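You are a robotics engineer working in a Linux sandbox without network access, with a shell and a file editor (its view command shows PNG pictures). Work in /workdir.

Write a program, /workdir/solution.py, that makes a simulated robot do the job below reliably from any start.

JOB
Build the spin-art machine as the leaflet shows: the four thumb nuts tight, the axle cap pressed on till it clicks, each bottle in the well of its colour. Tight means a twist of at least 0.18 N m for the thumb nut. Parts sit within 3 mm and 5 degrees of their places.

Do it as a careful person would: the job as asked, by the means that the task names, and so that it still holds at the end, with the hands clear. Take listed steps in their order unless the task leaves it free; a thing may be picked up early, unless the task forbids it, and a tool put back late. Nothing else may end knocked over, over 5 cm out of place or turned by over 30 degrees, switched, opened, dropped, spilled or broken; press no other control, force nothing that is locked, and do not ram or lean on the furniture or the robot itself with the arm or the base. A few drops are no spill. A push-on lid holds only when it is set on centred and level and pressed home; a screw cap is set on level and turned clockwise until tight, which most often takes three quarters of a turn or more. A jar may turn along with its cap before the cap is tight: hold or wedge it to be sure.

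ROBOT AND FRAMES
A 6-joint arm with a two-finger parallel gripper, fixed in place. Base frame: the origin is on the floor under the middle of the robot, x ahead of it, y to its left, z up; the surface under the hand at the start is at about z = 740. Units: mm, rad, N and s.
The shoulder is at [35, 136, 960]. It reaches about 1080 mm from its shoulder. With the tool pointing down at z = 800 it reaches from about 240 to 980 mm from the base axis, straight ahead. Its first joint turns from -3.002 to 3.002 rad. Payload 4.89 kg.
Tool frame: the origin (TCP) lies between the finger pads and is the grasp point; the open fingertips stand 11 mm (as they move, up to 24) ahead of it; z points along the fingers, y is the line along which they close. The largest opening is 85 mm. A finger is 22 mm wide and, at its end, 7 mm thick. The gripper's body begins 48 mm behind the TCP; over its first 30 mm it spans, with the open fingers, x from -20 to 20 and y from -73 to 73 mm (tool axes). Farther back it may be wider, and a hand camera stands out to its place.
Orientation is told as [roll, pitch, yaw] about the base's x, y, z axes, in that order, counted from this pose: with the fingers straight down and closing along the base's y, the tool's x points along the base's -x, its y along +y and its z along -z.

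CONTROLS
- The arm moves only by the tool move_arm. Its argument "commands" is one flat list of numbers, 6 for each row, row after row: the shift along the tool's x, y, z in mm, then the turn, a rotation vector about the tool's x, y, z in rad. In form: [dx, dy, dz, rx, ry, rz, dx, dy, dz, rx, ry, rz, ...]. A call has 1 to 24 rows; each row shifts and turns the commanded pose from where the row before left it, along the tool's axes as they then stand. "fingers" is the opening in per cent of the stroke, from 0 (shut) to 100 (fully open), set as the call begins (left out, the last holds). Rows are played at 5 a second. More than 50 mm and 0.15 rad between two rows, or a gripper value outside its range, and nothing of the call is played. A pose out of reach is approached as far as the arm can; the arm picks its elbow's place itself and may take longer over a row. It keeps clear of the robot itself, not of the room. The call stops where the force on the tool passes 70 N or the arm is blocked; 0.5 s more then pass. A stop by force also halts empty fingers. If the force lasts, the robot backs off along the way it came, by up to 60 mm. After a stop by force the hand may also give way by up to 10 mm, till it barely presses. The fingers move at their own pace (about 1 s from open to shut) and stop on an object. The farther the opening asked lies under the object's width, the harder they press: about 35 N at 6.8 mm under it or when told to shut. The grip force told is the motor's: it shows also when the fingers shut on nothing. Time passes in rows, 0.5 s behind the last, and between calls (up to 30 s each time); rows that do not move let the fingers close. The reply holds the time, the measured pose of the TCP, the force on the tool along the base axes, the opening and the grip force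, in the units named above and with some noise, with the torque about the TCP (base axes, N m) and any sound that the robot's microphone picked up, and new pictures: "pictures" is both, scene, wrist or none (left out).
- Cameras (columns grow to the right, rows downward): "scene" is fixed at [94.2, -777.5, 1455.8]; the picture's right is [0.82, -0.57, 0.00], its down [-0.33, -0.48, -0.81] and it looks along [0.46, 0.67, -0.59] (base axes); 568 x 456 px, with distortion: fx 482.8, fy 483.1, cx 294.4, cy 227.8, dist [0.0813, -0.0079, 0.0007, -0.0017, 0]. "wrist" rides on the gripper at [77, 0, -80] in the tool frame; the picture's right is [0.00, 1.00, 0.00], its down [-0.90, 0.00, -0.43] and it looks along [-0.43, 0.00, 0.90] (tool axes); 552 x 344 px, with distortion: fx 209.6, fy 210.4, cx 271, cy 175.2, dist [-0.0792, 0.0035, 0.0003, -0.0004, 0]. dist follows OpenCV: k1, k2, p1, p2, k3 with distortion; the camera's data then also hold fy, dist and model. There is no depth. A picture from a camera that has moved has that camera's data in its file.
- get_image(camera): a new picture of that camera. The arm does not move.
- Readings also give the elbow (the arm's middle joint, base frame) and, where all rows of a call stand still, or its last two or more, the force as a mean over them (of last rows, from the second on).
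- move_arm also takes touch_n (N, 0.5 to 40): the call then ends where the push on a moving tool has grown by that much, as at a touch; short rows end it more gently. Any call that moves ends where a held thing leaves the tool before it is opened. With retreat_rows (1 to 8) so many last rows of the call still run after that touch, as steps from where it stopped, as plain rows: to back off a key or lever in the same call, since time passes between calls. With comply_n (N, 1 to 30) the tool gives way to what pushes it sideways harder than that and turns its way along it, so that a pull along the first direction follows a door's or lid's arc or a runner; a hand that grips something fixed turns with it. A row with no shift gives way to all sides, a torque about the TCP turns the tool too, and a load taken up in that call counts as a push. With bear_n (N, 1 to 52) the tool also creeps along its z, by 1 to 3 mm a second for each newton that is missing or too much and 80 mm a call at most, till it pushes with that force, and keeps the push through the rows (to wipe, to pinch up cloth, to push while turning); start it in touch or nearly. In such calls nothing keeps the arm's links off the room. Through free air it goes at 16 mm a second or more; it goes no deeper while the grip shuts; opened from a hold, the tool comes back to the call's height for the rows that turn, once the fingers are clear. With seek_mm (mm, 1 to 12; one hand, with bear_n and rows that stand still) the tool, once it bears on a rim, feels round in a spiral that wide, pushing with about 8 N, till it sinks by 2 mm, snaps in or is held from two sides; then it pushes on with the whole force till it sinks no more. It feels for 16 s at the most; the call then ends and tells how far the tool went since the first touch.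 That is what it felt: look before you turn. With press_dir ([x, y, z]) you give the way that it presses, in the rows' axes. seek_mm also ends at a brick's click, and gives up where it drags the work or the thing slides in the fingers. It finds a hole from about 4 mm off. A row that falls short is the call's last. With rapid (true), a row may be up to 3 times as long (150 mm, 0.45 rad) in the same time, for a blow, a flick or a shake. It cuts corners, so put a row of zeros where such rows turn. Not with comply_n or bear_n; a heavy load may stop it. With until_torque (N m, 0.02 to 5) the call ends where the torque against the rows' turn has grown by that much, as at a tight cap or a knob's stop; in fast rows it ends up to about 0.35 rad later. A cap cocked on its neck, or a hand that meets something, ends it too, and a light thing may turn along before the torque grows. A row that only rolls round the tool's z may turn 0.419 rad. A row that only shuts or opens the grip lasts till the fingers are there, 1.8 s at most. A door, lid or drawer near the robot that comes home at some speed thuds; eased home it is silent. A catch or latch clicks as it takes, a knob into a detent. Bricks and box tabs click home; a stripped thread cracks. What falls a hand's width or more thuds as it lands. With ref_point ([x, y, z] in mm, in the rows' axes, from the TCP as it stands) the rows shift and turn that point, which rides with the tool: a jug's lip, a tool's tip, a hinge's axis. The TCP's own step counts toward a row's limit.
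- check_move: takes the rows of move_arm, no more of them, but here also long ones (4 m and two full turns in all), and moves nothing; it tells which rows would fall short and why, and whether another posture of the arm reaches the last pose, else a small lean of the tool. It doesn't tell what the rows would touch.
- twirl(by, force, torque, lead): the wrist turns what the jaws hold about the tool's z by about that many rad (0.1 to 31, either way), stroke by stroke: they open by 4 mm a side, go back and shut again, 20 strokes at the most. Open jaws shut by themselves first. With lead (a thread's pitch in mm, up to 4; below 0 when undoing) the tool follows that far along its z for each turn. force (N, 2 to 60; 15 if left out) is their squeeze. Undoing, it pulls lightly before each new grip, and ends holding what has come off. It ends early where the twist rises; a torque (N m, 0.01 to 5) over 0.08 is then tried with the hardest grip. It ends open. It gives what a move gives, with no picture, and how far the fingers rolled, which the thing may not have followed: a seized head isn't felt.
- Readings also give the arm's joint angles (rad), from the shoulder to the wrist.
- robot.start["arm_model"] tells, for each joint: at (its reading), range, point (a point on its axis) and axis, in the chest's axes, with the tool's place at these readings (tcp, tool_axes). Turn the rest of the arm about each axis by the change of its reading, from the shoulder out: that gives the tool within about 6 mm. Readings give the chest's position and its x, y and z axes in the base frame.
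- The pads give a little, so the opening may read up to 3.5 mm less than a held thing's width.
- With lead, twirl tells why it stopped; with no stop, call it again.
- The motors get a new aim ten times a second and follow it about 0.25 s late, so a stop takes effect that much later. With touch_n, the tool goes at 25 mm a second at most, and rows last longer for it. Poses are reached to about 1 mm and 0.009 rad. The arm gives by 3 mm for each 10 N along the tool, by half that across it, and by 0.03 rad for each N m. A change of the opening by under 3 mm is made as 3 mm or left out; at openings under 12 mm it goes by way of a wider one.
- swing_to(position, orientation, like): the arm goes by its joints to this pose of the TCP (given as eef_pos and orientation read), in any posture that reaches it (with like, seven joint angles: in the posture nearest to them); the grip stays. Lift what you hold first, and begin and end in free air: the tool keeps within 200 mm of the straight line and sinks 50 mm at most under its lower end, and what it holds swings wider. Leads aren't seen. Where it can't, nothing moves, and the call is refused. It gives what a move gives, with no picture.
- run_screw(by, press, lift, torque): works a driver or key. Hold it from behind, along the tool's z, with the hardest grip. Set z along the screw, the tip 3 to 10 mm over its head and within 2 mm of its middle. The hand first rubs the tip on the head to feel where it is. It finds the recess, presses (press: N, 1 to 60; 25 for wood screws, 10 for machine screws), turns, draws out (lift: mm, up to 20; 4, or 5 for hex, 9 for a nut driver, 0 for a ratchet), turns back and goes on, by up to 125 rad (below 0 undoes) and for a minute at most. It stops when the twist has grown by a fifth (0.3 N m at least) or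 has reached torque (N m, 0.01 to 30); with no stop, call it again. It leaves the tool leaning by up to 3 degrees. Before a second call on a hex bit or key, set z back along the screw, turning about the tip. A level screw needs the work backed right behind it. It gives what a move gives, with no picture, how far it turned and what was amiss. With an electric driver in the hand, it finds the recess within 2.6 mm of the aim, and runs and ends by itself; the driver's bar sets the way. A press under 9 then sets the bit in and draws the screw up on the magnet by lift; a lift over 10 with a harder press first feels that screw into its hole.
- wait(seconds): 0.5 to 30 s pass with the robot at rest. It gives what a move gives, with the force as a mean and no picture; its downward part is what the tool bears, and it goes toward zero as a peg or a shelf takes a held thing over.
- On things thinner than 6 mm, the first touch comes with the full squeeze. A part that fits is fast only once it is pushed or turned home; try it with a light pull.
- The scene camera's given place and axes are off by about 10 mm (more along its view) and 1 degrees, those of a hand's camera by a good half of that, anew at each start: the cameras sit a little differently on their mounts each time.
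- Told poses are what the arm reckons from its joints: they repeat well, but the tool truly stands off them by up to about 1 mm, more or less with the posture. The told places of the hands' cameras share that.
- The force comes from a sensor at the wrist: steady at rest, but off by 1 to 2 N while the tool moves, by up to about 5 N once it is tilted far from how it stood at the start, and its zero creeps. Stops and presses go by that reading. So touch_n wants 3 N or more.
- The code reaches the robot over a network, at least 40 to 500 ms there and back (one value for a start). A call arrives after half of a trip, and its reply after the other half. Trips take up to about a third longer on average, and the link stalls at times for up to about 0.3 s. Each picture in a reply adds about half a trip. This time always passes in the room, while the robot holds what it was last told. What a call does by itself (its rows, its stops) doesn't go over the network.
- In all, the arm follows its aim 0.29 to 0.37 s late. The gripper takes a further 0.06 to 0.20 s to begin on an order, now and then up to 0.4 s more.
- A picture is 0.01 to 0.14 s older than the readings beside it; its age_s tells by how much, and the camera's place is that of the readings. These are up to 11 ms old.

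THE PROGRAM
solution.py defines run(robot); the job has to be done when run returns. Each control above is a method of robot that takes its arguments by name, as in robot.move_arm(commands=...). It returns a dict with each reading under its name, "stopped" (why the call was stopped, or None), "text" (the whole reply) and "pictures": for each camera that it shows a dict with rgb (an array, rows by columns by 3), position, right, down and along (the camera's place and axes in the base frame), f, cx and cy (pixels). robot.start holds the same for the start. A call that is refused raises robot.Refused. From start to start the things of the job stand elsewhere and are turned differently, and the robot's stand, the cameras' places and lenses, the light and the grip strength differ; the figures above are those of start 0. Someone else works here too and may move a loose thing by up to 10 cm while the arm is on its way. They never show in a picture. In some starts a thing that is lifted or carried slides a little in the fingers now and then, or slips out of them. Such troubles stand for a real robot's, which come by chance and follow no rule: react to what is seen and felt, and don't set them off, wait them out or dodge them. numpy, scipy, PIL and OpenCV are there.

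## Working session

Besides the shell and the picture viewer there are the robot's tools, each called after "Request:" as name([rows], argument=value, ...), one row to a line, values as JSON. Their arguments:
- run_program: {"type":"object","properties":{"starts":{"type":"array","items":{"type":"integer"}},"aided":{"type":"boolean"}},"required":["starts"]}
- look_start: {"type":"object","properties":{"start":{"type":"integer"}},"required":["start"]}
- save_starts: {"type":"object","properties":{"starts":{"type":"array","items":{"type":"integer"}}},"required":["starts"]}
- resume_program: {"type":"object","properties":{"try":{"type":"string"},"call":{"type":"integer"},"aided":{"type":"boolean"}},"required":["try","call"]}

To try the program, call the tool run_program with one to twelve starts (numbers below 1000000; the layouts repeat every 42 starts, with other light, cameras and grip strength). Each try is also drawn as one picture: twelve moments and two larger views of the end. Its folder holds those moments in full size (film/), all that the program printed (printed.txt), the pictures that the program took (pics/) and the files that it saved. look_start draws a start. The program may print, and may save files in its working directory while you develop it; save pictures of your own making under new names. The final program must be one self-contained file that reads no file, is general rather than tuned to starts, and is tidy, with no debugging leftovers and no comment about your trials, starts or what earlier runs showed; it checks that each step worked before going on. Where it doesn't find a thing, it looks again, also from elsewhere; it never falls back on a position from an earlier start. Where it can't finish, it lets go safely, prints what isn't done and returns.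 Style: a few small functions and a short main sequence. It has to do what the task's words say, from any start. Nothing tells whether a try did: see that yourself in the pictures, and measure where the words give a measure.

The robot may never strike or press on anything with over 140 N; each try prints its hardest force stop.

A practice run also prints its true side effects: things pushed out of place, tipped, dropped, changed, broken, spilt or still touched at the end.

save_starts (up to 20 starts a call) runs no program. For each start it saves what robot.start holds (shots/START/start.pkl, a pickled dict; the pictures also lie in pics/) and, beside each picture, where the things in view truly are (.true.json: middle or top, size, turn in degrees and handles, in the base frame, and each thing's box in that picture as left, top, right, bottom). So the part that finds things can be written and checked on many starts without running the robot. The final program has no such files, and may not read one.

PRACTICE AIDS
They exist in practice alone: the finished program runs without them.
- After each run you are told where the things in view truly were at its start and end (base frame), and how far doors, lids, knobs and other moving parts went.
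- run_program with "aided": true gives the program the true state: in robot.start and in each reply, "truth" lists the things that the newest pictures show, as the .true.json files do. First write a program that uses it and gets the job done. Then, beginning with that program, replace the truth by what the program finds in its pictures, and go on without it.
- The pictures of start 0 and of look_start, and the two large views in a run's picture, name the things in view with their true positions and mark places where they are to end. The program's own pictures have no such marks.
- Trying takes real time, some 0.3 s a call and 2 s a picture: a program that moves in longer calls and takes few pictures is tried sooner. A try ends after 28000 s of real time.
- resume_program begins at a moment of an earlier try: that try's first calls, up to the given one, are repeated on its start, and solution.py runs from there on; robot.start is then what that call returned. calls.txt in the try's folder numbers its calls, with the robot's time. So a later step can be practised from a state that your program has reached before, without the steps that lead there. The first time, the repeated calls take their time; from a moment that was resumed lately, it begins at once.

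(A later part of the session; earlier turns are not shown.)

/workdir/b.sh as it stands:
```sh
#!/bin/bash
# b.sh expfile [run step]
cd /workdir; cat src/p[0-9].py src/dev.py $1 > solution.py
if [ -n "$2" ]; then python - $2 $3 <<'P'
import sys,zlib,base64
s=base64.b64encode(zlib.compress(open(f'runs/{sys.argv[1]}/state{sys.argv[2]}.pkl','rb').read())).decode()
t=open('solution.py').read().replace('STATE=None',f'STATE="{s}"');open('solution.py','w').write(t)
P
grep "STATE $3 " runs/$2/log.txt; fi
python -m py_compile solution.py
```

```bash
cd /workdir && cat src/p5*.py; cat src/dev.py; cat exp/e6.py
```

```text
# ---------------------------------------------------------------- the job

GAP = 10
ON_TABLE = (2, 2, 0, 0, 0, .1)
IN_HAND = (.15, 1.5, 3, .005, .005, .01)
NO_LOAD = np.zeros((0, 3))


class Trouble(Exception):
    """A step went wrong."""


def grip_pose(part, grip, lean=0.0):
    x, y, turn, width = grip
    between_pads = carry(part.pose, (x, y, part.kind.tip + 8 * np.cos(lean) + 11 * abs(np.sin(lean))))
    return hand(*between_pads, heading(part.pose) + turn, lean) @ frame(z=8 - finger_length(width))


def hover_pose(pose):
    return raised(pose, max(TABLE + 118 - pose[2, 3], 55))


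def best_seat(room, kind, seat, held):
    """The cost and the pose of the tool that puts a held part on its seat with the most room."""
    turns = np.arange(0, 6.2, kind.period or PI / 6)
    poses = [seat @ frame(turn=turn) @ np.linalg.inv(held) for turn in turns]
    return min(((room.cost(pose) + .3 * abs(posture(pose)[2]) + 1e6 * (not within_reach(pose)), pose)
                for pose in poses), key=lambda option: option[0])


class Builder:
    def __init__(self, robot):
        self.arm, self.bench = Arm(robot), None
        self.part, self.held = None, None

    def go(self, *goals, **options):
        """A move that nothing should stop."""
        stopped = self.arm.move(*goals, **options)
        if stopped:
            raise Trouble(stopped)

    def travel(self, goal, opening=None):
        """Goes to a pose: an empty hand well above all things, a held part low and slowly."""
        arm = self.arm
        if self.held is None:
            room = Room(self.bench.heights(), max(arm.width, opening or 0))
            self.go(*room.way(arm.pose, goal, NO_LOAD, 60), step=45, opening=opening)
        else:
            room = Room(self.bench.heights(without=self.part), arm.width)
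            self.go(*room.way(arm.pose, goal, carry(self.held, self.part.shell()), 15), step=26)

    def find_board(self):
        for x, y in ((560, 130), (680, 130), (560, -100), (560, 350), (440, 130)):
            self.go(hand(x, y, 1100), opening=85)
            board = rough_board(self.arm.look())
            if board is not None:
                return board
        raise Trouble('the board is not to be seen')

    def calibrate(self):
        """Finds the board and the camera's true place on the hand. Gives the pictures of the whole table."""
        arm = self.arm
        self.bench = Bench(self.find_board())
        wide, close = self.look_around(), []
        x, y = self.bench.board[:2, 3]
        for z, yaw in ((1000, 0), (890, 0), (890, 1.3), (890, 2.4), (890, -1.3)):
            self.go(hand(x, y, z, yaw))
            close.append(arm.look())
        board, arm.trim, _ = fit_board(wide + close, self.bench.board, arm.trim, calibrate=True)
        collars = [sum(view.read(view.colour('brass'), view.project(carry(pose, ring(8, AROUND, 9, *AXLE)))).sum()
                       for view in close) for pose in (board, board @ frame(turn=PI))]
        board = board @ frame(turn=PI * np.argmax(collars))
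        board[2, 3] = self.feel_height(board @ frame(-20, 45))
        self.bench.board, arm.trim, agree = fit_board(wide + close, board, arm.trim, calibrate=True)
        SAY('board', self.bench.board[:3, 3], np.degrees(heading(self.bench.board)), arm.trim, agree)
        if agree < 400:
            raise Trouble('the board is not seen well enough')
        return wide

    def feel_height(self, spot_pose):
        above = hand(*spot_pose[:3, 3], wrap(heading(spot_pose) + PI / 2, PI)) @ frame(z=-finger_length(0))
        self.go(raised(above, 100), opening=0)
        self.go(raised(above, 14))
        touched = self.arm.move(raised(above, -8), step=1, touch_n=4)
        height = self.arm.pose[2, 3] - finger_length(0)
        self.go(raised(above, 100))
        if not touched:
            raise Trouble('the board is not felt')
        return height

    def look_around(self):
        x, y = self.bench.board[:2, 3]
        views = []
        self.go(drawn_in(raised(self.arm.pose, max(1020 - self.arm.pose[2, 3], 0))), opening=85)
        for dx, dy in ((-200, 0), (-200, 300), (50, 330), (50, 0), (50, -330), (-200, -300)):
            self.go(drawn_in(hand(x + dx, y + dy, 1020)))
            views.append(self.arm.look())
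        return views

    def inspect(self):
        """Looks at the machine from above, and notes where it now stands."""
        for dx, z, yaw in ((30, 935, 0), (0, 980, 1.2), (0, 980, -1.2)):
            self.travel(hand(self.bench.board[0, 3] + dx, self.bench.board[1, 3], z, yaw), opening=85)
            view = self.arm.look()
            if self.bench.track(view):
                return view
        raise Trouble('the board is not to be seen')

    def plan_grip(self, seat):
        """The grip and lean with the most room, upright if the arm reaches that far."""
        part = self.part
        room = Room(self.bench.heights(without=part), part.kind.grips[0][3] + GAP)
        for leans in ([0.0], np.radians(np.r_[-55:-4:5, 5:25:5])):
            options = []
            for grip in part.kind.grips:
                for lean in leans:
                    pose = grip_pose(part, grip, lean)
                    if within_reach(pose) and within_reach(hover_pose(pose)):
                        cost = room.cost(pose) + .3 * abs(posture(pose)[2]) + 10 * abs(lean)
                        options.append((cost, grip, lean))
            options = sorted(options)[:16]
            if options and options[0][0] < MARGINS[0]:
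                break
        if not options:
            raise Trouble(f'the {part.name} is out of reach')

        def total(option):
            cost, grip, lean = option
            held = np.linalg.inv(grip_pose(part, grip)) @ part.pose
            return cost + (0 if lean else .2 * best_seat(room, part.kind, seat, held)[0])

        best = min(options, key=total)
        SAY('plan', part.name, part.pose[:2, 3], 'cost', round(best[0], 1), round(total(best), 1), np.array(best[1]), np.degrees(best[2]))
        return best[1:]

    def sight(self):
        """Looks at the loose part from where the hand is, and updates its pose."""
        part, view = self.part, self.arm.look()
        taken = self.bench.covered(without=part)
        found = sightings(part.kind, [view], self.bench.table,
                          lambda xy: (np.hypot(*(xy - part.pose[:2, 3]).T) < 190) & ~taken[cells(xy)], 1)
        SAY('sight', [(p[:2, 3], round(float(s), 2)) for p, s in found])
        pose, score = max(found, key=lambda f: f[1] - apart(f[0], part.pose) / 400, default=(None, 0))
        if score < 1.1:
            raise Trouble(f'the {part.name} is not where it was')
        if apart(pose, part.pose) > 10: SAY('MOVED', part.name, round(apart(pose, part.pose)))
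        pose = fit([view], part.kind.tubes, pose, ON_TABLE)[0]
        part.pose, share = fit([view], part.kind.tubes, best_turn(view, part.kind, pose), ON_TABLE, (1.5, 1.5))
        SAY('fit', part.pose[:3, 3], round(np.degrees(heading(part.pose)), 1), round(share, 2))
        return view

    def pick(self, seat):
        """Takes the loose part. Tells whether the hand holds it upright."""
        arm, part = self.arm, self.part
        for _ in range(4):
            grip, lean = self.plan_grip(seat)
            expected = grip_pose(part, grip, lean)
            self.travel(hover_pose(expected), opening=grip[3] + GAP + 1.5)
            above = self.sight()
            turn = stance(expected)[3] - heading(part.pose)
            grip = min(part.kind.grips, key=lambda g: abs(wrap(g[2] - turn)) + apart(grip_pose(part, g, lean), expected) / 100)
            pose = grip_pose(part, grip, lean)
            if apart(pose, expected) < 8:
                break
        self.go(hover_pose(pose), raised(pose, part.kind.tubes[-1].top + 8 - part.kind.tip), step=25)
        self.go(pose, step=4, touch_n=5)
        old = part.pose
        close = arm.look()
        part.pose, share = fit([above, close], part.kind.tubes, part.pose, (1, 1, 1.5, 0, 0, .03))
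        part.pose = best_turn(close, part.kind, part.pose)
        SAY('close', (part.pose - old)[:3, 3], 'tool', (np.linalg.inv(arm.pose) @ part.pose)[:3, 3], 'turn', round(np.degrees(wrap(heading(part.pose) - heading(old))), 2), round(share, 2))
        held = np.linalg.inv(arm.pose) @ part.pose
        arm.grip(grip[3] - 10)
        if abs(arm.width - grip[3]) > 3.5 or arm.width < 1.5:
            raise Trouble(f'the {part.name} is not in the fingers')
        self.held = held
        return lean == 0

    def let_go(self, gap=7):
        self.arm.grip(max(self.arm.width + 1.5 + gap, 13))
        self.held = None
        self.go(raised(self.arm.pose, 30), step=10)

    def set_aside(self):
        """Puts the held part down on a free spot where the hand can take it upright."""
        arm, part = self.arm, self.part
        heights = self.bench.heights(without=part)
        room = Room(heights, arm.width + GAP)
        size = np.hypot(*part.shell()[:, :2].T).max() - 25 * (part.name == 'cover')
        spots = cell_points(self.bench.table)[::8, ::8].reshape(-1, 3)
        space = (cv2.distanceTransform(np.uint8(heights == 0), cv2.DIST_L2, 5) * CELL - size)[cells(spots)]
        out = np.hypot(*(spots - SHOULDER)[:, :2].T)
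        fine = (spots[:, 0] > 380) & (out > 400) & (out < 850) & (space > 20)
        here = arm.pose @ self.held
        rating = np.linalg.norm(spots - here[:3, 3], axis=1) - 8 * np.minimum(space, 45)
        for x, y, z in spots[fine][rating[fine].argsort()]:
            bearing = [np.arctan2(*(p - SHOULDER[:2])[::-1]) for p in (np.array([x, y]), here[:2, 3])]
            place = frame(x, y, z, heading(here) + bearing[0] - bearing[1])
            pose = place @ np.linalg.inv(self.held)
            if within_reach(pose) and room.cost(pose) < 5:
                break
        else:
            raise Trouble('there is no free spot on the table')
        SAY('aside', place[:2, 3])
        self.travel(raised(pose, 12))
        arm.move(raised(pose, -5), step=1.5, touch_n=3)
        part.pose = place
        self.let_go(GAP)

    def measure_hold(self):
        """Looks how the part sits in the fingers, since it may have slid."""
        view, kind = self.arm.look(), self.part.kind
        pose, share = fit([view], kind.tubes, view.tool @ self.held, IN_HAND, (6, 4, 2.5, 1.5, 1.5), carry(view.tool, (0, 0, 12)))
        now = np.linalg.inv(view.tool) @ pose
        SAY('in hand', now[:3, 3], 'change', (now - self.held)[:3, 3], np.degrees(Rotation.from_matrix((now @ np.linalg.inv(self.held))[:3, :3]).as_rotvec()), round(share, 2))
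        self.held = now

    def height_over(self, seat):
        return (self.arm.pose @ self.held - seat)[2, 3]

    def sink(self, seat):
        """Lowers the held part, and feels for the hole where it is caught. Tells whether it came down."""
        arm = self.arm
        arm.move(raised(arm.pose, -self.height_over(seat) - 3), step=2.5, touch_n=8)
        SAY('RESULT', self.part.name, 'gap', round(self.height_over(seat), 1), (arm.pose @ self.held - seat)[:2, 3])
        for attempt in range(4):
            if 2.5 < self.height_over(seat) < 9:
                self.measure_hold()
            if self.height_over(seat) < 2.5:
                return True
            if attempt < 3:
                arm.play([STILL] * 2, bear_n=10, seek_mm=3)
                SAY('SEEK gap', round(self.height_over(seat), 1), (arm.pose @ self.held - seat)[:2, 3], str(arm.reply['stopped'])[18:40])
        return False

    def insert(self, step, seat):
        """Brings the held part over its seat and down onto it. Gives the seat, turned as the part went on."""
        arm, depth = self.arm, step.entry - step.seat
        room = Room(self.bench.heights(without=self.part), arm.width + 8)
        cost, pose = best_seat(room, self.part.kind, seat, self.held)
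        seat = pose @ self.held
        self.travel(raised(pose, depth + 18))
        self.measure_hold()
        pose = seat @ np.linalg.inv(self.held)
        if step.name != 'cover':
            pose = hand(*stance(pose)[:4])
            pose = frame(*(seat - pose @ self.held)[:3, 3]) @ pose
        for rise in (12, 7, 3):
            self.go(raised(pose, depth + rise))
        SAY('seat cost', round(cost, 1), 'err', stance(arm.pose) - stance(raised(pose, depth + 3)))
        for twist in np.radians((0, *step.twists)):
            if twist:
                here = arm.pose @ self.held
                turn = wrap(heading(seat) + twist - heading(here))
                SAY('TWIST', np.degrees(twist))
                self.go(raised(arm.pose, 3))
                self.go(here @ frame(z=3, turn=turn) @ np.linalg.inv(self.held))
            if self.sink(seat):
                return seat @ frame(turn=twist)
        raise Trouble(f'the {step.name} does not go on')

    def run_down(self, seat):
        """Spins a nut down its stud, fast at first and slowly near the end, until it resists."""
        arm, turned = self.arm, 0
        low = raised(arm.pose, -self.height_over(seat) - 6)
        self.held = None
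        while turned < 60:
            start = arm.reply['joint angles'][-1]
            fast = turned < 34.5
            end = min(2.9, start + 35 - turned) if fast else 2.9
            stopped = arm.roll_to(end, .41 if fast else .13, opening=15, until_torque=.12)
            turned += arm.reply['joint angles'][-1] - start
            if stopped:
                SAY('TURNED', round(turned, 1), arm.reply['wrist_torque'])
                return
            if end == 2.9:
                arm.roll_to(-2.9, .41, opening=35)
                if arm.pose[2, 3] > low[2, 3] + 1.5:
                    self.go(raised(arm.pose, low[2, 3] - arm.pose[2, 3]))
        raise Trouble('the thumb nut does not take')

    def tighten(self):
        """Twists a seated nut with the hardest grip, and reads the twist. Weak fingers slip before the first aim."""
        arm = self.arm
        for aim in (.27, .22, .2, .19, .19):
            arm.roll_to(min(arm.reply['joint angles'][-1], 1), .41, opening=35)
            idle = arm.reply['wrist_torque'][2]
            arm.grip(0)
            if arm.width < 22:
                raise Trouble('the thumb nut is not in the fingers')
            stopped = arm.roll_to(arm.reply['joint angles'][-1] + .68, .03, until_torque=aim)
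            SAY('TIGHT', aim, idle, arm.reply['wrist_torque'][2], arm.reply['gripper_force'], bool(stopped))
            if stopped:
                return
        raise Trouble('the thumb nut is not tight')

    def press_cap(self, seat):
        """Presses on the cap with the shut fingertips, harder and harder, until it clicks."""
        arm = self.arm
        top = hand(*carry(seat, (0, 0, 15 + finger_length(0))), stance(arm.pose)[3])
        self.go(raised(top, 12), opening=0)
        self.go(raised(top, 6))
        arm.move(raised(top, -4), step=2, touch_n=4)
        pushed = 0
        while not arm.sounds and arm.reply['ft_force'][2] < 56 and pushed < 32:
            arm.play([[0, 0, 2.5, 0, 0, 0], STILL])
            pushed += 2.5
        SAY('PRESS', pushed, arm.reply['ft_force'], arm.sounds)
        arm.play([[0, 0, -pushed / 3 - 8, 0, 0, 0]] * 3)
        if 'snap' not in arm.sounds and 'click' not in arm.sounds:
            raise Trouble('the axle cap did not click')

    def seat_of(self, step):
        keys = [heading(part.pose) - heading(self.bench.board) for part in self.bench.mounted if part.name == step.key]
        return self.bench.board @ frame(*step.place, step.seat, wrap(sum(keys), PI / 3))

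    def mount(self, step):
        arm, bench, seat = self.arm, self.bench, self.seat_of(step)
        self.part = part = min((p for p in bench.loose if p.name == step.name), key=lambda p: apart(p.pose, seat))
        for _ in range(3):
            if self.pick(seat):
                break
            self.set_aside()
        arm.sounds = ''
        seat = self.insert(step, seat)
        if step.name == 'crank':
            here = arm.pose @ self.held
            turn = wrap(heading(bench.board) - heading(here))
            if abs(turn) > .04:
                self.go(here @ frame(turn=turn) @ np.linalg.inv(self.held))
            seat = seat @ frame(turn=wrap(heading(bench.board) - heading(seat)))
        if step.name == 'thumb nut':
            self.run_down(seat)
            self.tighten()
            seat = raised(seat, -6)
        offset = (arm.pose @ self.held - seat)[:2, 3] if step.name == 'axle cap' else 0
        self.let_go()
        if step.name == 'axle cap':
            self.press_cap(frame(*offset) @ seat)
        part.pose = seat
        bench.loose.remove(part)
        bench.mounted.append(part)
        view = self.inspect()
        seen, share = fit([view], part.kind.tubes, part.pose, ON_TABLE)
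        like = [round(float(likeness(part.kind._replace(marks=[m]), [view], np.array([[*part.pose[:3, 3], heading(part.pose)]]))[0]), 2) for m in part.kind.marks]
        SAY('after', (np.linalg.inv(part.pose) @ seen)[:2, 3], round(np.degrees(wrap(heading(seen) - heading(part.pose))), 1), round(share, 2), like)

    def recover(self, wanted):
        arm = self.arm
        if self.held is not None and arm.reply['gripper_force'] > 3 and arm.width > 1.5:
            self.set_aside()
        else:
            here = arm.pose
            self.let_go()
            for yaw in (0, 1.5, -1.5):
                self.travel(drawn_in(hand(*here[:2, 3], 900, stance(hand(*here[:3, 3]))[3] + yaw)), opening=85)
                arm.look()
        self.inspect()
        self.bench.survey(self.look_around(), wanted)
        SAY('SURVEY', [(p.name, p.pose[:2, 3].round()) for p in self.bench.loose if p.name == self.part.name])




class Log:
    """dev only: prints every call and keeps replies with pictures"""
    def __init__(s,robot): s.r=robot; s.start=robot.start; s.Refused=robot.Refused; s.n=0; s.f=open('log.txt','w')
    def __getattr__(s,name):
        def call(**k):
            import pickle
            r=getattr(s.r,name)(**k); s.n+=1
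            kk={a:(round(b,2) if isinstance(b,float) else b) for a,b in k.items() if a!='commands'}
            t=r['text'].split('\n')
            extra=[l for l in t if not l.startswith('stopped in') and not any(l.startswith(p) for p in('clock','eef_pos','orientation','ft_force','wrist_torque','width','gripper_force','joint','elbow','mean force','chest'))]
            print(f"#{s.n} {name} n={len(k.get('commands',[]))//6} {kk} -> t={r.get('clock')} p={r.get('eef_pos')} o={r.get('orientation')} F={r.get('mean force') or r.get('ft_force')} T={r.get('wrist_torque')} w={r.get('width')} g={r.get('gripper_force')} stop={r['stopped']} {' | '.join(extra)[:400]}",file=s.f,flush=True)
            if r.get('pictures'): pickle.dump(dict(r),open(f'r{s.n}.pkl','wb'))
            return r
        return call
    def say(s,*a): print('   ',*a,file=s.f,flush=True)
np.set_printoptions(precision=2,suppress=True,linewidth=200)
LOG=[None]
def SAY(*a):
    if LOG[0]: LOG[0].say(*a)
    elif LOG[1:]: print('   ',*a)
np.set_printoptions(precision=2,suppress=True,linewidth=200)
STATE=None
def keep(B,i):
    import pickle
    b=B.bench
    pickle.dump(dict(i=i,trim=B.arm.trim,board=b.board,loose=[(p.name,p.pose) for p in b.loose],mounted=[(p.name,p.pose) for p in b.mounted],others=b.others),open(f'state{i}.pkl','wb'))
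    SAY('STATE',i,'call',B.arm.robot.n)
def run(robot):
    robot=LOG[0]=Log(robot);B=Builder(robot);first=0
    if STATE:
        import pickle,zlib,base64
        s=pickle.loads(zlib.decompress(base64.b64decode(STATE)));first=s['i'];B.arm.trim=s['trim'];b=B.bench=Bench(s['board'])
        b.loose=[Part(*x) for x in s['loose']];b.mounted=[Part(*x) for x in s['mounted']];b.others=s['others']
    else:
        views=B.calibrate();B.bench.survey(views,[s.name for s in STEPS])
        for x,y in ((396,144),(360,0),(330,-80),(300,-80)):
            rows=[]
            d=np.linalg.inv(B.arm.pose)@hand(x,y,770,0)
            r=robot.r.check_move(commands=[float(v) for v in [*d[:3,3],*Rotation.from_matrix(d[:3,:3]).as_rotvec()]]);SAY('CHECK',x,y,round(stretch(hand(x,y,770))),r['text'][:200].replace('\n',' '))
    for i,step in list(enumerate(STEPS))[first:]:
        keep(B,i);SAY('=====',step.name)
        for attempt in range(3):
            try: B.mount(step);break
            except (Trouble,ValueError) as e:
                SAY('TROUBLE',e,B.arm.pose[:3,3],B.arm.sounds)
                if len(B.bench.mounted)>i: return
                try: B.recover([s.name for s in STEPS[i:]])
                except Trouble as e: SAY('GIVE UP',e);return
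        else: return
    SAY('DONE')
```

```bash
cd /workdir && ./b.sh exp/e6.py && cat dv.py && cat tools.py | head -60
```

```text
import sys,pickle,json,time,re,glob
for k in sorted(glob.glob("/workdir/src/p?.py")): exec(open(k).read())
exec(open("/workdir/src/dev.py").read())
from tools import sheet
np.set_printoptions(precision=2,suppress=True,linewidth=200)
def rep(run,n): return pickle.load(open(f'/workdir/runs/{run}/r{n}.pkl','rb'))
def nums(s): return np.array([float(x) for x in re.findall(r'-?\d+\.?\d*(?:e-?\d+)?',s)])
def info(run):
    l=[l for l in open(f'/workdir/runs/{run}/log.txt') if l.strip().startswith('board')][0];x=nums(l.split('np.')[0])
    return frame(*x[:3],np.radians(x[3])),x[4:10]
def marks(run,key):
    """(last picture number, step name, line) for log lines starting with key"""
    out=[];n=0;name=''
    for l in open(f'/workdir/runs/{run}/log.txt'):
        if l.startswith('#') and 'pictures' in l[:90]: n=int(l[1:].split()[0])
        t=l.strip()
        if t.startswith('====='): name=t[6:]
        if t.startswith(key): out.append((n,name,t))
    return out
def draw(v,tubes,pose,w=380,pad=10,gain=True,dots=True):
    P,_=outline(tubes,carry(np.linalg.inv(pose),v.eye));uv=v.project(carry(pose,P));ok=v.read(v.free,uv)>0
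    lo=np.clip(uv.min(0)-pad,0,[540,330]).astype(int);hi=np.clip(uv.max(0)+pad,lo+8,[551,343]).astype(int)
    s=w/(hi-lo).max();im=v.picture['rgb'][lo[1]:hi[1],lo[0]:hi[0],::-1].astype(np.float32)
    im=np.uint8(255*np.clip(im/np.percentile(im,99.5),0,1)**.7);im=cv2.resize(im,None,fx=s,fy=s,interpolation=cv2.INTER_CUBIC)
    if dots:
      for p,o in zip(uv,ok): cv2.circle(im,tuple(np.round(((p-lo+0.5)*s-0.5)*4).astype(int)),3,(255,255,0) if o else (255,0,255),-1,cv2.LINE_AA,2)
    return im
import cv2, numpy as np, pickle, json, glob, os
def up(path, out, s=3, box=None):
    im=cv2.imread(path)
    if box: im=im[box[1]:box[3], box[0]:box[2]]
    cv2.imwrite(out, cv2.resize(im,None,fx=s,fy=s,interpolation=cv2.INTER_CUBIC))
def sheet(paths,out,cols=3,s=1,box=None,labels=None):
    ims=[]
    for i,p in enumerate(paths):
        im=cv2.imread(p) if isinstance(p,str) else p
        if box: im=im[box[1]:box[3], box[0]:box[2]]
        im=cv2.resize(im,None,fx=s,fy=s,interpolation=cv2.INTER_CUBIC)
        t=labels[i] if labels else (p[-30:] if isinstance(p,str) else str(i))
        cv2.putText(im,t,(3,14),0,0.45,(0,0,0),3);cv2.putText(im,t,(3,14),0,0.45,(255,255,255),1)
        ims.append(im)
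    h=max(i.shape[0] for i in ims);w=max(i.shape[1] for i in ims)
    rows=(len(ims)+cols-1)//cols
    o=np.zeros((rows*h,cols*w,3),np.uint8)
    for i,im in enumerate(ims):
        o[i//cols*h:i//cols*h+im.shape[0], i%cols*w:i%cols*w+im.shape[1]]=im
    cv2.imwrite(out,o)
def load(run,n,c='wrist'):
    return pickle.load(open(f'runs/{run}/{n}.pkl','rb'))['pictures'][c]
def bgr(p): return p['rgb'][:,:,::-1].copy()
```

Request:
run_program(starts=[1,2,3,5,6,11])

```text
start 1: the program ran to its end; ended at 1183 s after 475 calls; force stops 0; side effects: none; picture: runs/014_start1/film.png
truly, at the start (base frame, mm): spindle gear middle [451.0, -164.0, 769.0], turned 165.0 degrees; double gear middle [541.0, -98.0, 755.0], turned 102.0 degrees; crank gear middle [337.0, 152.0, 765.0], turned -127.0 degrees; spacer middle [865.0, 472.0, 756.0], turned -22.0 degrees; spacer middle [837.0, 395.0, 756.0], turned 91.0 degrees; spacer middle [718.0, 222.0, 756.0], turned -9.0 degrees; spacer middle [714.0, 124.0, 756.0], turned -9.0 degrees; gear cover middle [628.0, 420.0, 750.0], turned 0.0 degrees; splash guard middle [721.0, -90.0, 760.0], turned -91.0 degrees; turntable middle [699.0, -298.0, 750.0], turned -114.0 degrees; round canvas middle [461.0, 672.0, 748.0], turned 141.0 degrees; crank middle [743.0, 33.0, 760.0], turned -87.0 degrees; dropper bottle middle [624.0, 649.0, 780.0], turned -141.0 degrees; dropper bottle middle [530.0, 566.0, 780.0], turned 128.0 degrees; thumb nut middle [763.0, 184.0, 746.0], turned 71.0 degrees; thumb nut middle [320.0, 413.0, 746.0], turned -110.0 degrees
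truly, at the end (base frame, mm): double gear middle [607.0, 143.0, 783.0], turned 86.0 degrees; crank gear middle [607.0, 80.0, 803.0], turned -90.0 degrees; spacer middle [544.0, 18.0, 784.0], turned 68.0 degrees; spacer middle [544.0, 264.0, 784.0], turned -20.0 degrees; spacer middle [670.0, 18.0, 784.0], turned 2.0 degrees; gear cover middle [607.0, 141.0, 810.0], turned -90.0 degrees; splash guard middle [608.0, 201.0, 824.0], turned 154.0 degrees; turntable middle [607.0, 201.0, 828.0], turned -168.0 degrees; round canvas middle [606.0, 201.0, 834.0], turned 171.0 degrees; crank middle [607.0, 64.0, 835.0], turned -90.0 degrees; dropper bottle middle [547.0, 120.0, 844.0], turned -139.0 degrees; dropper bottle middle [667.0, 121.0, 844.0], turned 68.0 degrees; thumb nut middle [544.0, 264.0, 810.0], turned 73.0 degrees; thumb nut middle [670.0, 264.0, 810.0], turned -167.0 degrees; thumb nut middle [670.0, 18.0, 810.0], turned -50.0 degrees; thumb nut middle [544.0, 18.0, 810.0], turned -51.0 degrees

start 2: the program ran to its end; ended at 1274 s after 477 calls; force stops 0; side effects: none; picture: runs/014_start2/film.png
truly, at the start (base frame, mm): spindle gear middle [600.0, -287.0, 769.0], turned 53.0 degrees; double gear middle [469.0, -44.0, 755.0], turned -73.0 degrees; crank gear middle [708.0, -66.0, 765.0], turned 88.0 degrees; spacer middle [638.0, 217.0, 756.0], turned 137.0 degrees; spacer middle [771.0, 361.0, 756.0], turned -22.0 degrees; spacer middle [887.0, 150.0, 756.0], turned -58.0 degrees; spacer middle [987.0, -87.0, 756.0], turned 87.0 degrees; gear cover middle [778.0, 470.0, 750.0], turned 0.0 degrees; splash guard middle [860.0, -48.0, 760.0], turned -83.0 degrees; turntable middle [938.0, -227.0, 750.0], turned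 174.0 degrees; round canvas middle [656.0, 696.0, 748.0], turned 7.0 degrees; crank middle [889.0, 84.0, 760.0], turned 133.0 degrees; dropper bottle middle [772.0, 615.0, 780.0], turned 42.0 degrees; dropper bottle middle [696.0, 587.0, 780.0], turned -4.0 degrees; thumb nut middle [556.0, 507.0, 746.0], turned 46.0 degrees; thumb nut middle [545.0, 208.0, 746.0], turned 68.0 degrees
truly, at the end (base frame, mm): double gear middle [756.0, 186.0, 783.0], turned 90.0 degrees; crank gear middle [756.0, 123.0, 803.0], turned 31.0 degrees; spacer middle [694.0, 60.0, 784.0], turned -149.0 degrees; spacer middle [692.0, 319.0, 784.0], turned 157.0 degrees; spacer middle [819.0, 62.0, 784.0], turned -11.0 degrees; spacer middle [818.0, 308.0, 784.0], turned 99.0 degrees; gear cover middle [756.0, 184.0, 810.0], turned -89.0 degrees; splash guard middle [754.0, 244.0, 824.0], turned 146.0 degrees; turntable middle [755.0, 244.0, 828.0], turned 118.0 degrees; round canvas middle [755.0, 244.0, 834.0], turned -45.0 degrees; crank middle [756.0, 108.0, 835.0], turned -89.0 degrees; dropper bottle middle [696.0, 163.0, 844.0], turned 11.0 degrees; dropper bottle middle [815.0, 164.0, 844.0], turned -100.0 degrees; thumb nut middle [817.0, 308.0, 810.0], turned 2.0 degrees; thumb nut middle [691.0, 307.0, 810.0], turned 57.0 degrees; thumb nut middle [820.0, 62.0, 810.0], turned 175.0 degrees

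start 3: the program ran to its end; ended at 1379 s after 584 calls; force stops 0; side effects: none; picture: runs/014_start3/film.png
truly, at the start (base frame, mm): spindle gear middle [693.0, -233.0, 769.0], turned -119.0 degrees; double gear middle [673.0, -95.0, 755.0], turned -84.0 degrees; crank gear middle [565.0, 79.0, 765.0], turned -93.0 degrees; spacer middle [994.0, 451.0, 756.0], turned 106.0 degrees; spacer middle [649.0, 258.0, 756.0], turned -2.0 degrees; spacer middle [750.0, -64.0, 756.0], turned -36.0 degrees; spacer middle [906.0, 229.0, 756.0], turned 71.0 degrees; gear cover middle [770.0, 472.0, 750.0], turned 1.0 degrees; splash guard middle [873.0, -45.0, 760.0], turned -90.0 degrees; turntable middle [830.0, -210.0, 750.0], turned -173.0 degrees; round canvas middle [790.0, 648.0, 748.0], turned 50.0 degrees; crank middle [891.0, 118.0, 760.0], turned 76.0 degrees; dropper bottle middle [469.0, 405.0, 780.0], turned -76.0 degrees; dropper bottle middle [907.0, 658.0, 780.0], turned -59.0 degrees; thumb nut middle [631.0, 336.0, 746.0], turned 145.0 degrees; thumb nut middle [610.0, 272.0, 746.0], turned -8.0 degrees
truly, at the end (base frame, mm): double gear middle [754.0, 189.0, 783.0], turned -91.0 degrees; crank gear middle [755.0, 126.0, 803.0], turned -89.0 degrees; spacer middle [691.0, 309.0, 784.0], turned 1.0 degrees; spacer middle [818.0, 64.0, 784.0], turned -90.0 degrees; spacer middle [692.0, 63.0, 784.0], turned 146.0 degrees; gear cover middle [755.0, 186.0, 810.0], turned -90.0 degrees; splash guard middle [754.0, 245.0, 824.0], turned -85.0 degrees; turntable middle [754.0, 247.0, 828.0], turned 68.0 degrees; round canvas middle [754.0, 246.0, 834.0], turned 13.0 degrees; crank middle [786.0, -25.0, 752.0], turned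 -109.0 degrees; dropper bottle middle [469.0, 405.0, 780.0], turned -76.0 degrees; dropper bottle middle [907.0, 658.0, 780.0], turned -59.0 degrees; thumb nut middle [691.0, 309.0, 810.0], turned 158.0 degrees; thumb nut middle [692.0, 63.0, 810.0], turned -143.0 degrees; thumb nut middle [818.0, 64.0, 810.0], turned 12.0 degrees; axle cap middle [535.0, -99.0, 748.0], turned 99.0 degrees

start 5: the program ran to its end; ended at 1108 s after 507 calls; force stops 0; side effects: none; picture: runs/014_start5/film.png
truly, at the start (base frame, mm): spindle gear middle [603.0, -300.0, 769.0], turned 60.0 degrees; double gear middle [804.0, -328.0, 755.0], turned -14.0 degrees; crank gear middle [513.0, -140.0, 765.0], turned 179.0 degrees; spacer middle [835.0, 276.0, 756.0], turned 165.0 degrees; spacer middle [738.0, 264.0, 756.0], turned 21.0 degrees; spacer middle [940.0, -226.0, 756.0], turned 122.0 degrees; spacer middle [836.0, 163.0, 756.0], turned -110.0 degrees; gear cover middle [747.0, 394.0, 750.0], turned 2.0 degrees; splash guard middle [711.0, -160.0, 760.0], turned -113.0 degrees; turntable middle [979.0, -310.0, 750.0], turned -11.0 degrees; round canvas middle [692.0, 556.0, 748.0], turned 85.0 degrees; crank middle [852.0, 12.0, 760.0], turned -109.0 degrees; dropper bottle middle [946.0, 504.0, 780.0], turned -103.0 degrees; dropper bottle middle [527.0, 415.0, 780.0], turned -15.0 degrees; thumb nut middle [495.0, 96.0, 746.0], turned 163.0 degrees; thumb nut middle [544.0, 251.0, 746.0], turned -34.0 degrees
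truly, at the end (base frame, mm): double gear middle [709.0, 93.0, 783.0], turned -91.0 degrees; crank gear middle [709.0, 29.0, 803.0], turned -149.0 degrees; spacer middle [652.0, 203.0, 784.0], turned 84.0 degrees; spacer middle [645.0, -32.0, 784.0], turned 77.0 degrees; spacer middle [772.0, -32.0, 784.0], turned 171.0 degrees; gear cover middle [709.0, 91.0, 810.0], turned -90.0 degrees; splash guard middle [708.0, 151.0, 824.0], turned -143.0 degrees; turntable middle [708.0, 151.0, 828.0], turned 69.0 degrees; round canvas middle [708.0, 150.0, 834.0], turned -5.0 degrees; crank middle [709.0, 14.0, 835.0], turned -89.0 degrees; dropper bottle middle [649.0, 70.0, 844.0], turned -100.0 degrees; dropper bottle middle [768.0, 71.0, 844.0], turned -110.0 degrees; thumb nut middle [646.0, -32.0, 810.0], turned 146.0 degrees; thumb nut middle [772.0, 214.0, 810.0], turned -37.0 degrees; thumb nut middle [646.0, 214.0, 810.0], turned -6.0 degrees; thumb nut middle [772.0, -32.0, 810.0], turned -137.0 degrees

start 6: the program ran to its end; ended at 1243 s after 505 calls; force stops 0; side effects: none; picture: runs/014_start6/film.png
truly, at the start (base frame, mm): spindle gear middle [635.0, -197.0, 769.0], turned 66.0 degrees; double gear middle [607.0, -70.0, 755.0], turned 93.0 degrees; crank gear middle [473.0, -13.0, 765.0], turned -175.0 degrees; spacer middle [862.0, 439.0, 756.0], turned 41.0 degrees; spacer middle [924.0, 491.0, 756.0], turned -163.0 degrees; spacer middle [775.0, 247.0, 756.0], turned -115.0 degrees; spacer middle [778.0, 289.0, 756.0], turned -111.0 degrees; gear cover middle [678.0, 470.0, 750.0], turned 0.0 degrees; splash guard middle [762.0, -46.0, 760.0], turned -89.0 degrees; turntable middle [792.0, -223.0, 750.0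], turned 11.0 degrees; round canvas middle [444.0, 445.0, 748.0], turned -74.0 degrees; crank middle [799.0, 154.0, 760.0], turned 92.0 degrees; dropper bottle middle [477.0, 681.0, 780.0], turned 55.0 degrees; dropper bottle middle [539.0, 644.0, 780.0], turned -58.0 degrees; thumb nut middle [499.0, 337.0, 746.0], turned 75.0 degrees; thumb nut middle [446.0, 265.0, 746.0], turned 145.0 degrees
truly, at the end (base frame, mm): double gear middle [657.0, 192.0, 783.0], turned -89.0 degrees; crank gear middle [656.0, 129.0, 803.0], turned -150.0 degrees; spacer middle [593.0, 66.0, 784.0], turned 22.0 degrees; spacer middle [720.0, 67.0, 784.0], turned -158.0 degrees; gear cover middle [657.0, 191.0, 810.0], turned -90.0 degrees; splash guard middle [656.0, 252.0, 824.0], turned -121.0 degrees; turntable middle [657.0, 250.0, 828.0], turned 31.0 degrees; round canvas middle [657.0, 251.0, 834.0], turned -13.0 degrees; crank middle [656.0, 114.0, 835.0], turned -90.0 degrees; dropper bottle middle [598.0, 170.0, 844.0], turned 27.0 degrees; dropper bottle middle [716.0, 171.0, 844.0], turned -116.0 degrees; thumb nut middle [593.0, 313.0, 810.0], turned 55.0 degrees; thumb nut middle [594.0, 67.0, 810.0], turned 96.0 degrees; thumb nut middle [720.0, 67.0, 810.0], turned -41.0 degrees; thumb nut middle [719.0, 313.0, 810.0], turned 38.0 degrees; axle cap middle [656.0, 129.0, 838.0], turned -115.0 degrees

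start 11: the program ran to its end; ended at 1159 s after 492 calls; force stops 0; side effects: none; picture: runs/014_start11/film.png
truly, at the start (base frame, mm): spindle gear middle [678.0, -388.0, 769.0], turned -171.0 degrees; double gear middle [629.0, -188.0, 755.0], turned -84.0 degrees; crank gear middle [495.0, -167.0, 765.0], turned -146.0 degrees; spacer middle [897.0, 521.0, 756.0], turned -83.0 degrees; spacer middle [805.0, 93.0, 756.0], turned 148.0 degrees; spacer middle [502.0, 286.0, 756.0], turned 45.0 degrees; spacer middle [923.0, 420.0, 756.0], turned 80.0 degrees; gear cover middle [678.0, 420.0, 750.0], turned 0.0 degrees; splash guard middle [773.0, -95.0, 760.0], turned -90.0 degrees; turntable middle [796.0, -272.0, 750.0], turned -156.0 degrees; round canvas middle [370.0, 381.0, 748.0], turned 162.0 degrees; crank middle [803.0, 34.0, 760.0], turned -84.0 degrees; dropper bottle middle [730.0, 568.0, 780.0], turned 55.0 degrees; dropper bottle middle [770.0, 631.0, 780.0], turned 155.0 degrees; thumb nut middle [796.0, 211.0, 746.0], turned -23.0 degrees; thumb nut middle [527.0, 178.0, 746.0], turned -148.0 degrees
truly, at the end (base frame, mm): double gear middle [657.0, 142.0, 783.0], turned -90.0 degrees; crank gear middle [657.0, 78.0, 803.0], turned 150.0 degrees; spacer middle [719.0, 16.0, 784.0], turned -173.0 degrees; spacer middle [593.0, 262.0, 784.0], turned 83.0 degrees; spacer middle [593.0, 16.0, 784.0], turned -6.0 degrees; gear cover middle [657.0, 139.0, 810.0], turned -90.0 degrees; splash guard middle [656.0, 199.0, 824.0], turned 177.0 degrees; turntable middle [657.0, 200.0, 828.0], turned -28.0 degrees; round canvas middle [656.0, 200.0, 834.0], turned 39.0 degrees; crank middle [656.0, 63.0, 835.0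], turned -90.0 degrees; dropper bottle middle [596.0, 119.0, 844.0], turned 58.0 degrees; dropper bottle middle [716.0, 119.0, 844.0], turned 95.0 degrees; thumb nut middle [720.0, 17.0, 810.0], turned -56.0 degrees; thumb nut middle [594.0, 263.0, 810.0], turned -153.0 degrees; thumb nut middle [594.0, 17.0, 810.0], turned 83.0 degrees; thumb nut middle [720.0, 263.0, 810.0], turned -126.0 degrees
```

```bash
cd /workdir && for s in 2 5; do echo "#### $s"; grep -v '^#' runs/014_start$s/log.txt | cut -c1-170 | awk '/===== spacer/{p=1} /===== cover/{p=0} p'; done; grep CHECK runs/014_start1/log.txt | cut -c1-260
```

```text
#### 2
    ===== spacer
    plan spacer [887.14 149.23] cost 0.2 0.8 [ 0.    0.    0.52 17.6 ] 0.0
    sight [(array([887.14, 149.63]), 1.65)]
    fit [887.11 149.58 740.42] -17.9 0.66
    close [ 0.36  0.45 -0.47] tool [-0.97 -0.13 36.75] turn -0.0 0.57
    in hand [-1.3   0.28 36.83] change [-0.33  0.41  0.08] [ 0.08 -0.42 -0.01] 0.48
    seat cost 3.4 err [-0.42  0.14  0.65 -0.   -0.    0.  ]
    RESULT spacer gap -0.7 [-0.28  0.59]
    track [-0.09  0.16] -0.04 179 [757.63 190.48]
    after [-0.02 -2.27] -11.6 0.65 [0.19, 0.83, 0.99]
    STATE 4 call 96
    ===== spacer
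    plan spacer [771.42 359.99] cost 0.3 0.9 [ 0.   0.   1.4 17.6] 0.0
    sight [(array([771.73, 365.37]), 1.31)]
    fit [771.51 367.03 740.42] -0.0 0.45
    close [ 0.32  0.28 -0.52] tool [-0.12 -0.57 36.9 ] turn -0.0 0.35
    in hand [-0.08  0.64 36.34] change [ 0.04  1.21 -0.57] [ 0.01  0.18 -0.01] 0.42
    seat cost 3.6 err [ 0.45  0.36  0.05 -0.    0.01 -0.  ]
    RESULT spacer gap 48.2 [0.19 0.53]
    SEEK gap 0.1 [0.68 6.21] it sank and bears agai
    track [ 0.32 -0.4 ] -0.01 174 [757.95 190.08]
    after [-0.16 -2.75] 0.1 0.4 [0.19, 0.24, 1.0]
    STATE 5 call 114
    ===== spacer
    plan spacer [637.46 216.53] cost 0.0 0.6 [ 0.    0.    0.17 17.6 ] 0.0
    sight [(array([638.37, 216.55]), 1.51)]
    fit [638.24 216.41 740.42] -13.1 0.49
    close [ 0.38  0.4  -0.27] tool [-0.66 -0.03 35.65] turn 0.0 0.49
    in hand [-0.95  0.32 36.47] change [-0.29  0.36  0.82] [ 0.1  -0.33  0.  ] 0.56
    seat cost 3.5 err [-0.14  0.54 -0.29  0.    0.   -0.01]
    RESULT spacer gap -0.8 [0.25 0.78]
    track [-0.31 -0.11] 0.01 171 [757.64 189.97]
    after [-1.15 -0.99] -9.3 0.77 [0.67, 0.84, 0.99]
    STATE 6 call 130
    ===== spacer
    plan spacer [988.26 -87.6 ] cost 1.8 1.8 [ 0.    0.    6.11 17.6 ] 10.0
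    sight [(array([987.2 , -87.43]), 1.63)]
    fit [987.27 -87.43 740.42] -18.1 0.67
    close [ 0.48  0.23 -0.18] tool [ 3.18 -0.2  38.19] turn 0.0 0.58
    aside [ 854. -176.]
    plan spacer [ 854. -176.] cost 0.0 0.6 [ 0.    0.    0.17 17.6 ] 0.0
    sight [(array([ 853.47, -175.21]), 1.66)]
    fit [ 853.32 -175.14  740.42] -15.9 0.71
    close [ 0.64 -0.08 -0.67] tool [-0.33  0.2  36.85] turn -0.0 0.61
    in hand [-0.56  0.05 36.92] change [-0.22 -0.15  0.06] [-0.06 -0.27  0.01] 0.85
    seat cost 3.2 err [-0.12 -0.15  0.07  0.   -0.    0.01]
    RESULT spacer gap 34.1 [0.08 0.71]
    SEEK gap -0.8 [-0.28  0.15] it sank and bears agai
    track [-1.   -0.16] 0.3 168 [756.63 189.81]
    after [1.15 1.33] -11.7 0.68 [0.88, 0.91, 0.94]
    STATE 7 call 157
#### 5
    ===== spacer
    plan spacer [835.45 163.75] cost 0.0 0.6 [ 0.   0.   0.  17.6] 0.0
    sight [(array([835.78, 163.9 ]), 1.74), (array([838.15, 283.08]), 1.51), (array([993.8 , 114.34]), 1.18), (array([734.74, 276.15]), 0.97)]
    fit [835.78 163.9  739.82] -10.6 0.72
    close [0.27 0.12 0.1 ] tool [ 0.15  0.22 36.28] turn -0.0 0.62
    in hand [-0.04  0.9  36.19] change [-0.19  0.69 -0.09] [-0.07 -0.41 -0.  ] 0.74
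    seat cost 3.5 err [ 0.41 -0.05 -0.31 -0.    0.   -0.  ]
    RESULT spacer gap 0.3 [ 0.54 -0.83]
    track [-0.05  0.03] -0.01 178 [707.5   91.33]
    after [0.28 0.28] -11.1 0.72 [0.13, 1.0, 0.88]
    STATE 4 call 125
    ===== spacer
    plan spacer [737.68 265.26] cost 0.3 1.0 [ 0.    0.    1.22 17.6 ] 0.0
    sight [(array([739.88, 270.65]), 1.47), (array([839.85, 281.04]), 1.47)]
    fit [739.79 270.7  739.82] -0.0 0.47
    close [-0.06 -0.11  0.63] tool [ 1.23  0.39 35.24] turn -0.0 0.42
    in hand [ 1.22  0.66 35.54] change [-0.01  0.27  0.3 ] [ 0.   -0.05  0.  ] 0.44
    seat cost 7.9 err [-0.22 -0.22  0.24 -0.01  0.    0.  ]
    RESULT spacer gap 48.2 [-0.72 -0.05]
    SEEK gap 48.1 [-0.08 -3.03] 
    SEEK gap 0.1 [ 1.19 -6.2 ] it sank and bears agai
    track [0.05 0.13] -0.01 177 [707.55  91.46]
    after [2.84 2.36] 0.0 0.27 [0.99, 0.6, 0.89]
    STATE 5 call 143
    ===== spacer
    plan spacer [ 940.61 -224.19] cost 0.9 0.9 [ 0.    0.    5.93 17.6 ] 5.0
    sight [(array([ 940.27, -224.08]), 1.6)]
    fit [ 940.4  -224.16  739.82] -10.0 0.62
    close [ 0.26 -0.13  0.45] tool [ 1.27  0.32 35.87] turn -0.0 0.64
    aside [ 886. -192.]
    plan spacer [ 886. -192.] cost 0.0 0.6 [ 0.    0.    5.93 17.6 ] 0.0
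    sight [(array([ 886.4 , -191.69]), 1.71)]
    fit [ 886.4  -191.64  739.82] -12.7 0.71
    close [0.14 0.1  0.59] tool [-0.59  0.11 34.69] turn 0.0 0.63
    in hand [-0.76  0.89 34.93] change [-0.17  0.78  0.24] [-0.08 -0.31  0.  ] 0.8
    seat cost 3.3 err [ 0.16 -0.19  0.35  0.    0.   -0.01]
    RESULT spacer gap 0.4 [-0.1  -0.57]
    track [-0.45  0.11] -0.07 170 [707.11  91.56]
    after [ 0.15 -0.33] -6.2 0.71 [0.32, 0.84, 0.94]
    STATE 6 call 169
    ===== spacer
    plan spacer [834.27 276.11] cost 0.0 0.6 [ 0.    0.    0.17 17.6 ] 0.0
    sight [(array([834.94, 277.78]), 1.78)]
    fit [834.9  277.8  739.82] -5.7 0.78
    close [0.01 0.33 0.07] tool [ 0.29  0.89 35.21] turn -0.0 0.7
    in hand [ 0.12  0.36 35.92] change [-0.17 -0.53  0.72] [ 0.06 -0.4  -0.  ] 0.76
    seat cost 4.2 err [ 0.9   0.49 -0.44  0.   -0.    0.  ]
    RESULT spacer gap 47.3 [-0.51  0.52]
    SEEK gap -0.8 [-1.12 -0.54] it sank and bears agai
    track [ 0.14 -0.27] -0.04 172 [707.25  91.29]
    after [-0.26 -1.71] -10.8 0.68 [0.74, 0.98, 0.8]
    STATE 7 call 186
    CHECK 396 144 246 every row is in reach
    CHECK 360 0 176 every row is in reach
    CHECK 330 -80 157 every row is in reach
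    CHECK 300 -80 126 would fall short: row 1 (row 1: the arm would meet the robot's body; short by 31.0 mm and 0.0 rad; no clear posture reaches the last pose from here; it does with the tool turned by [-0.262, 0.0, 0.0] 
```

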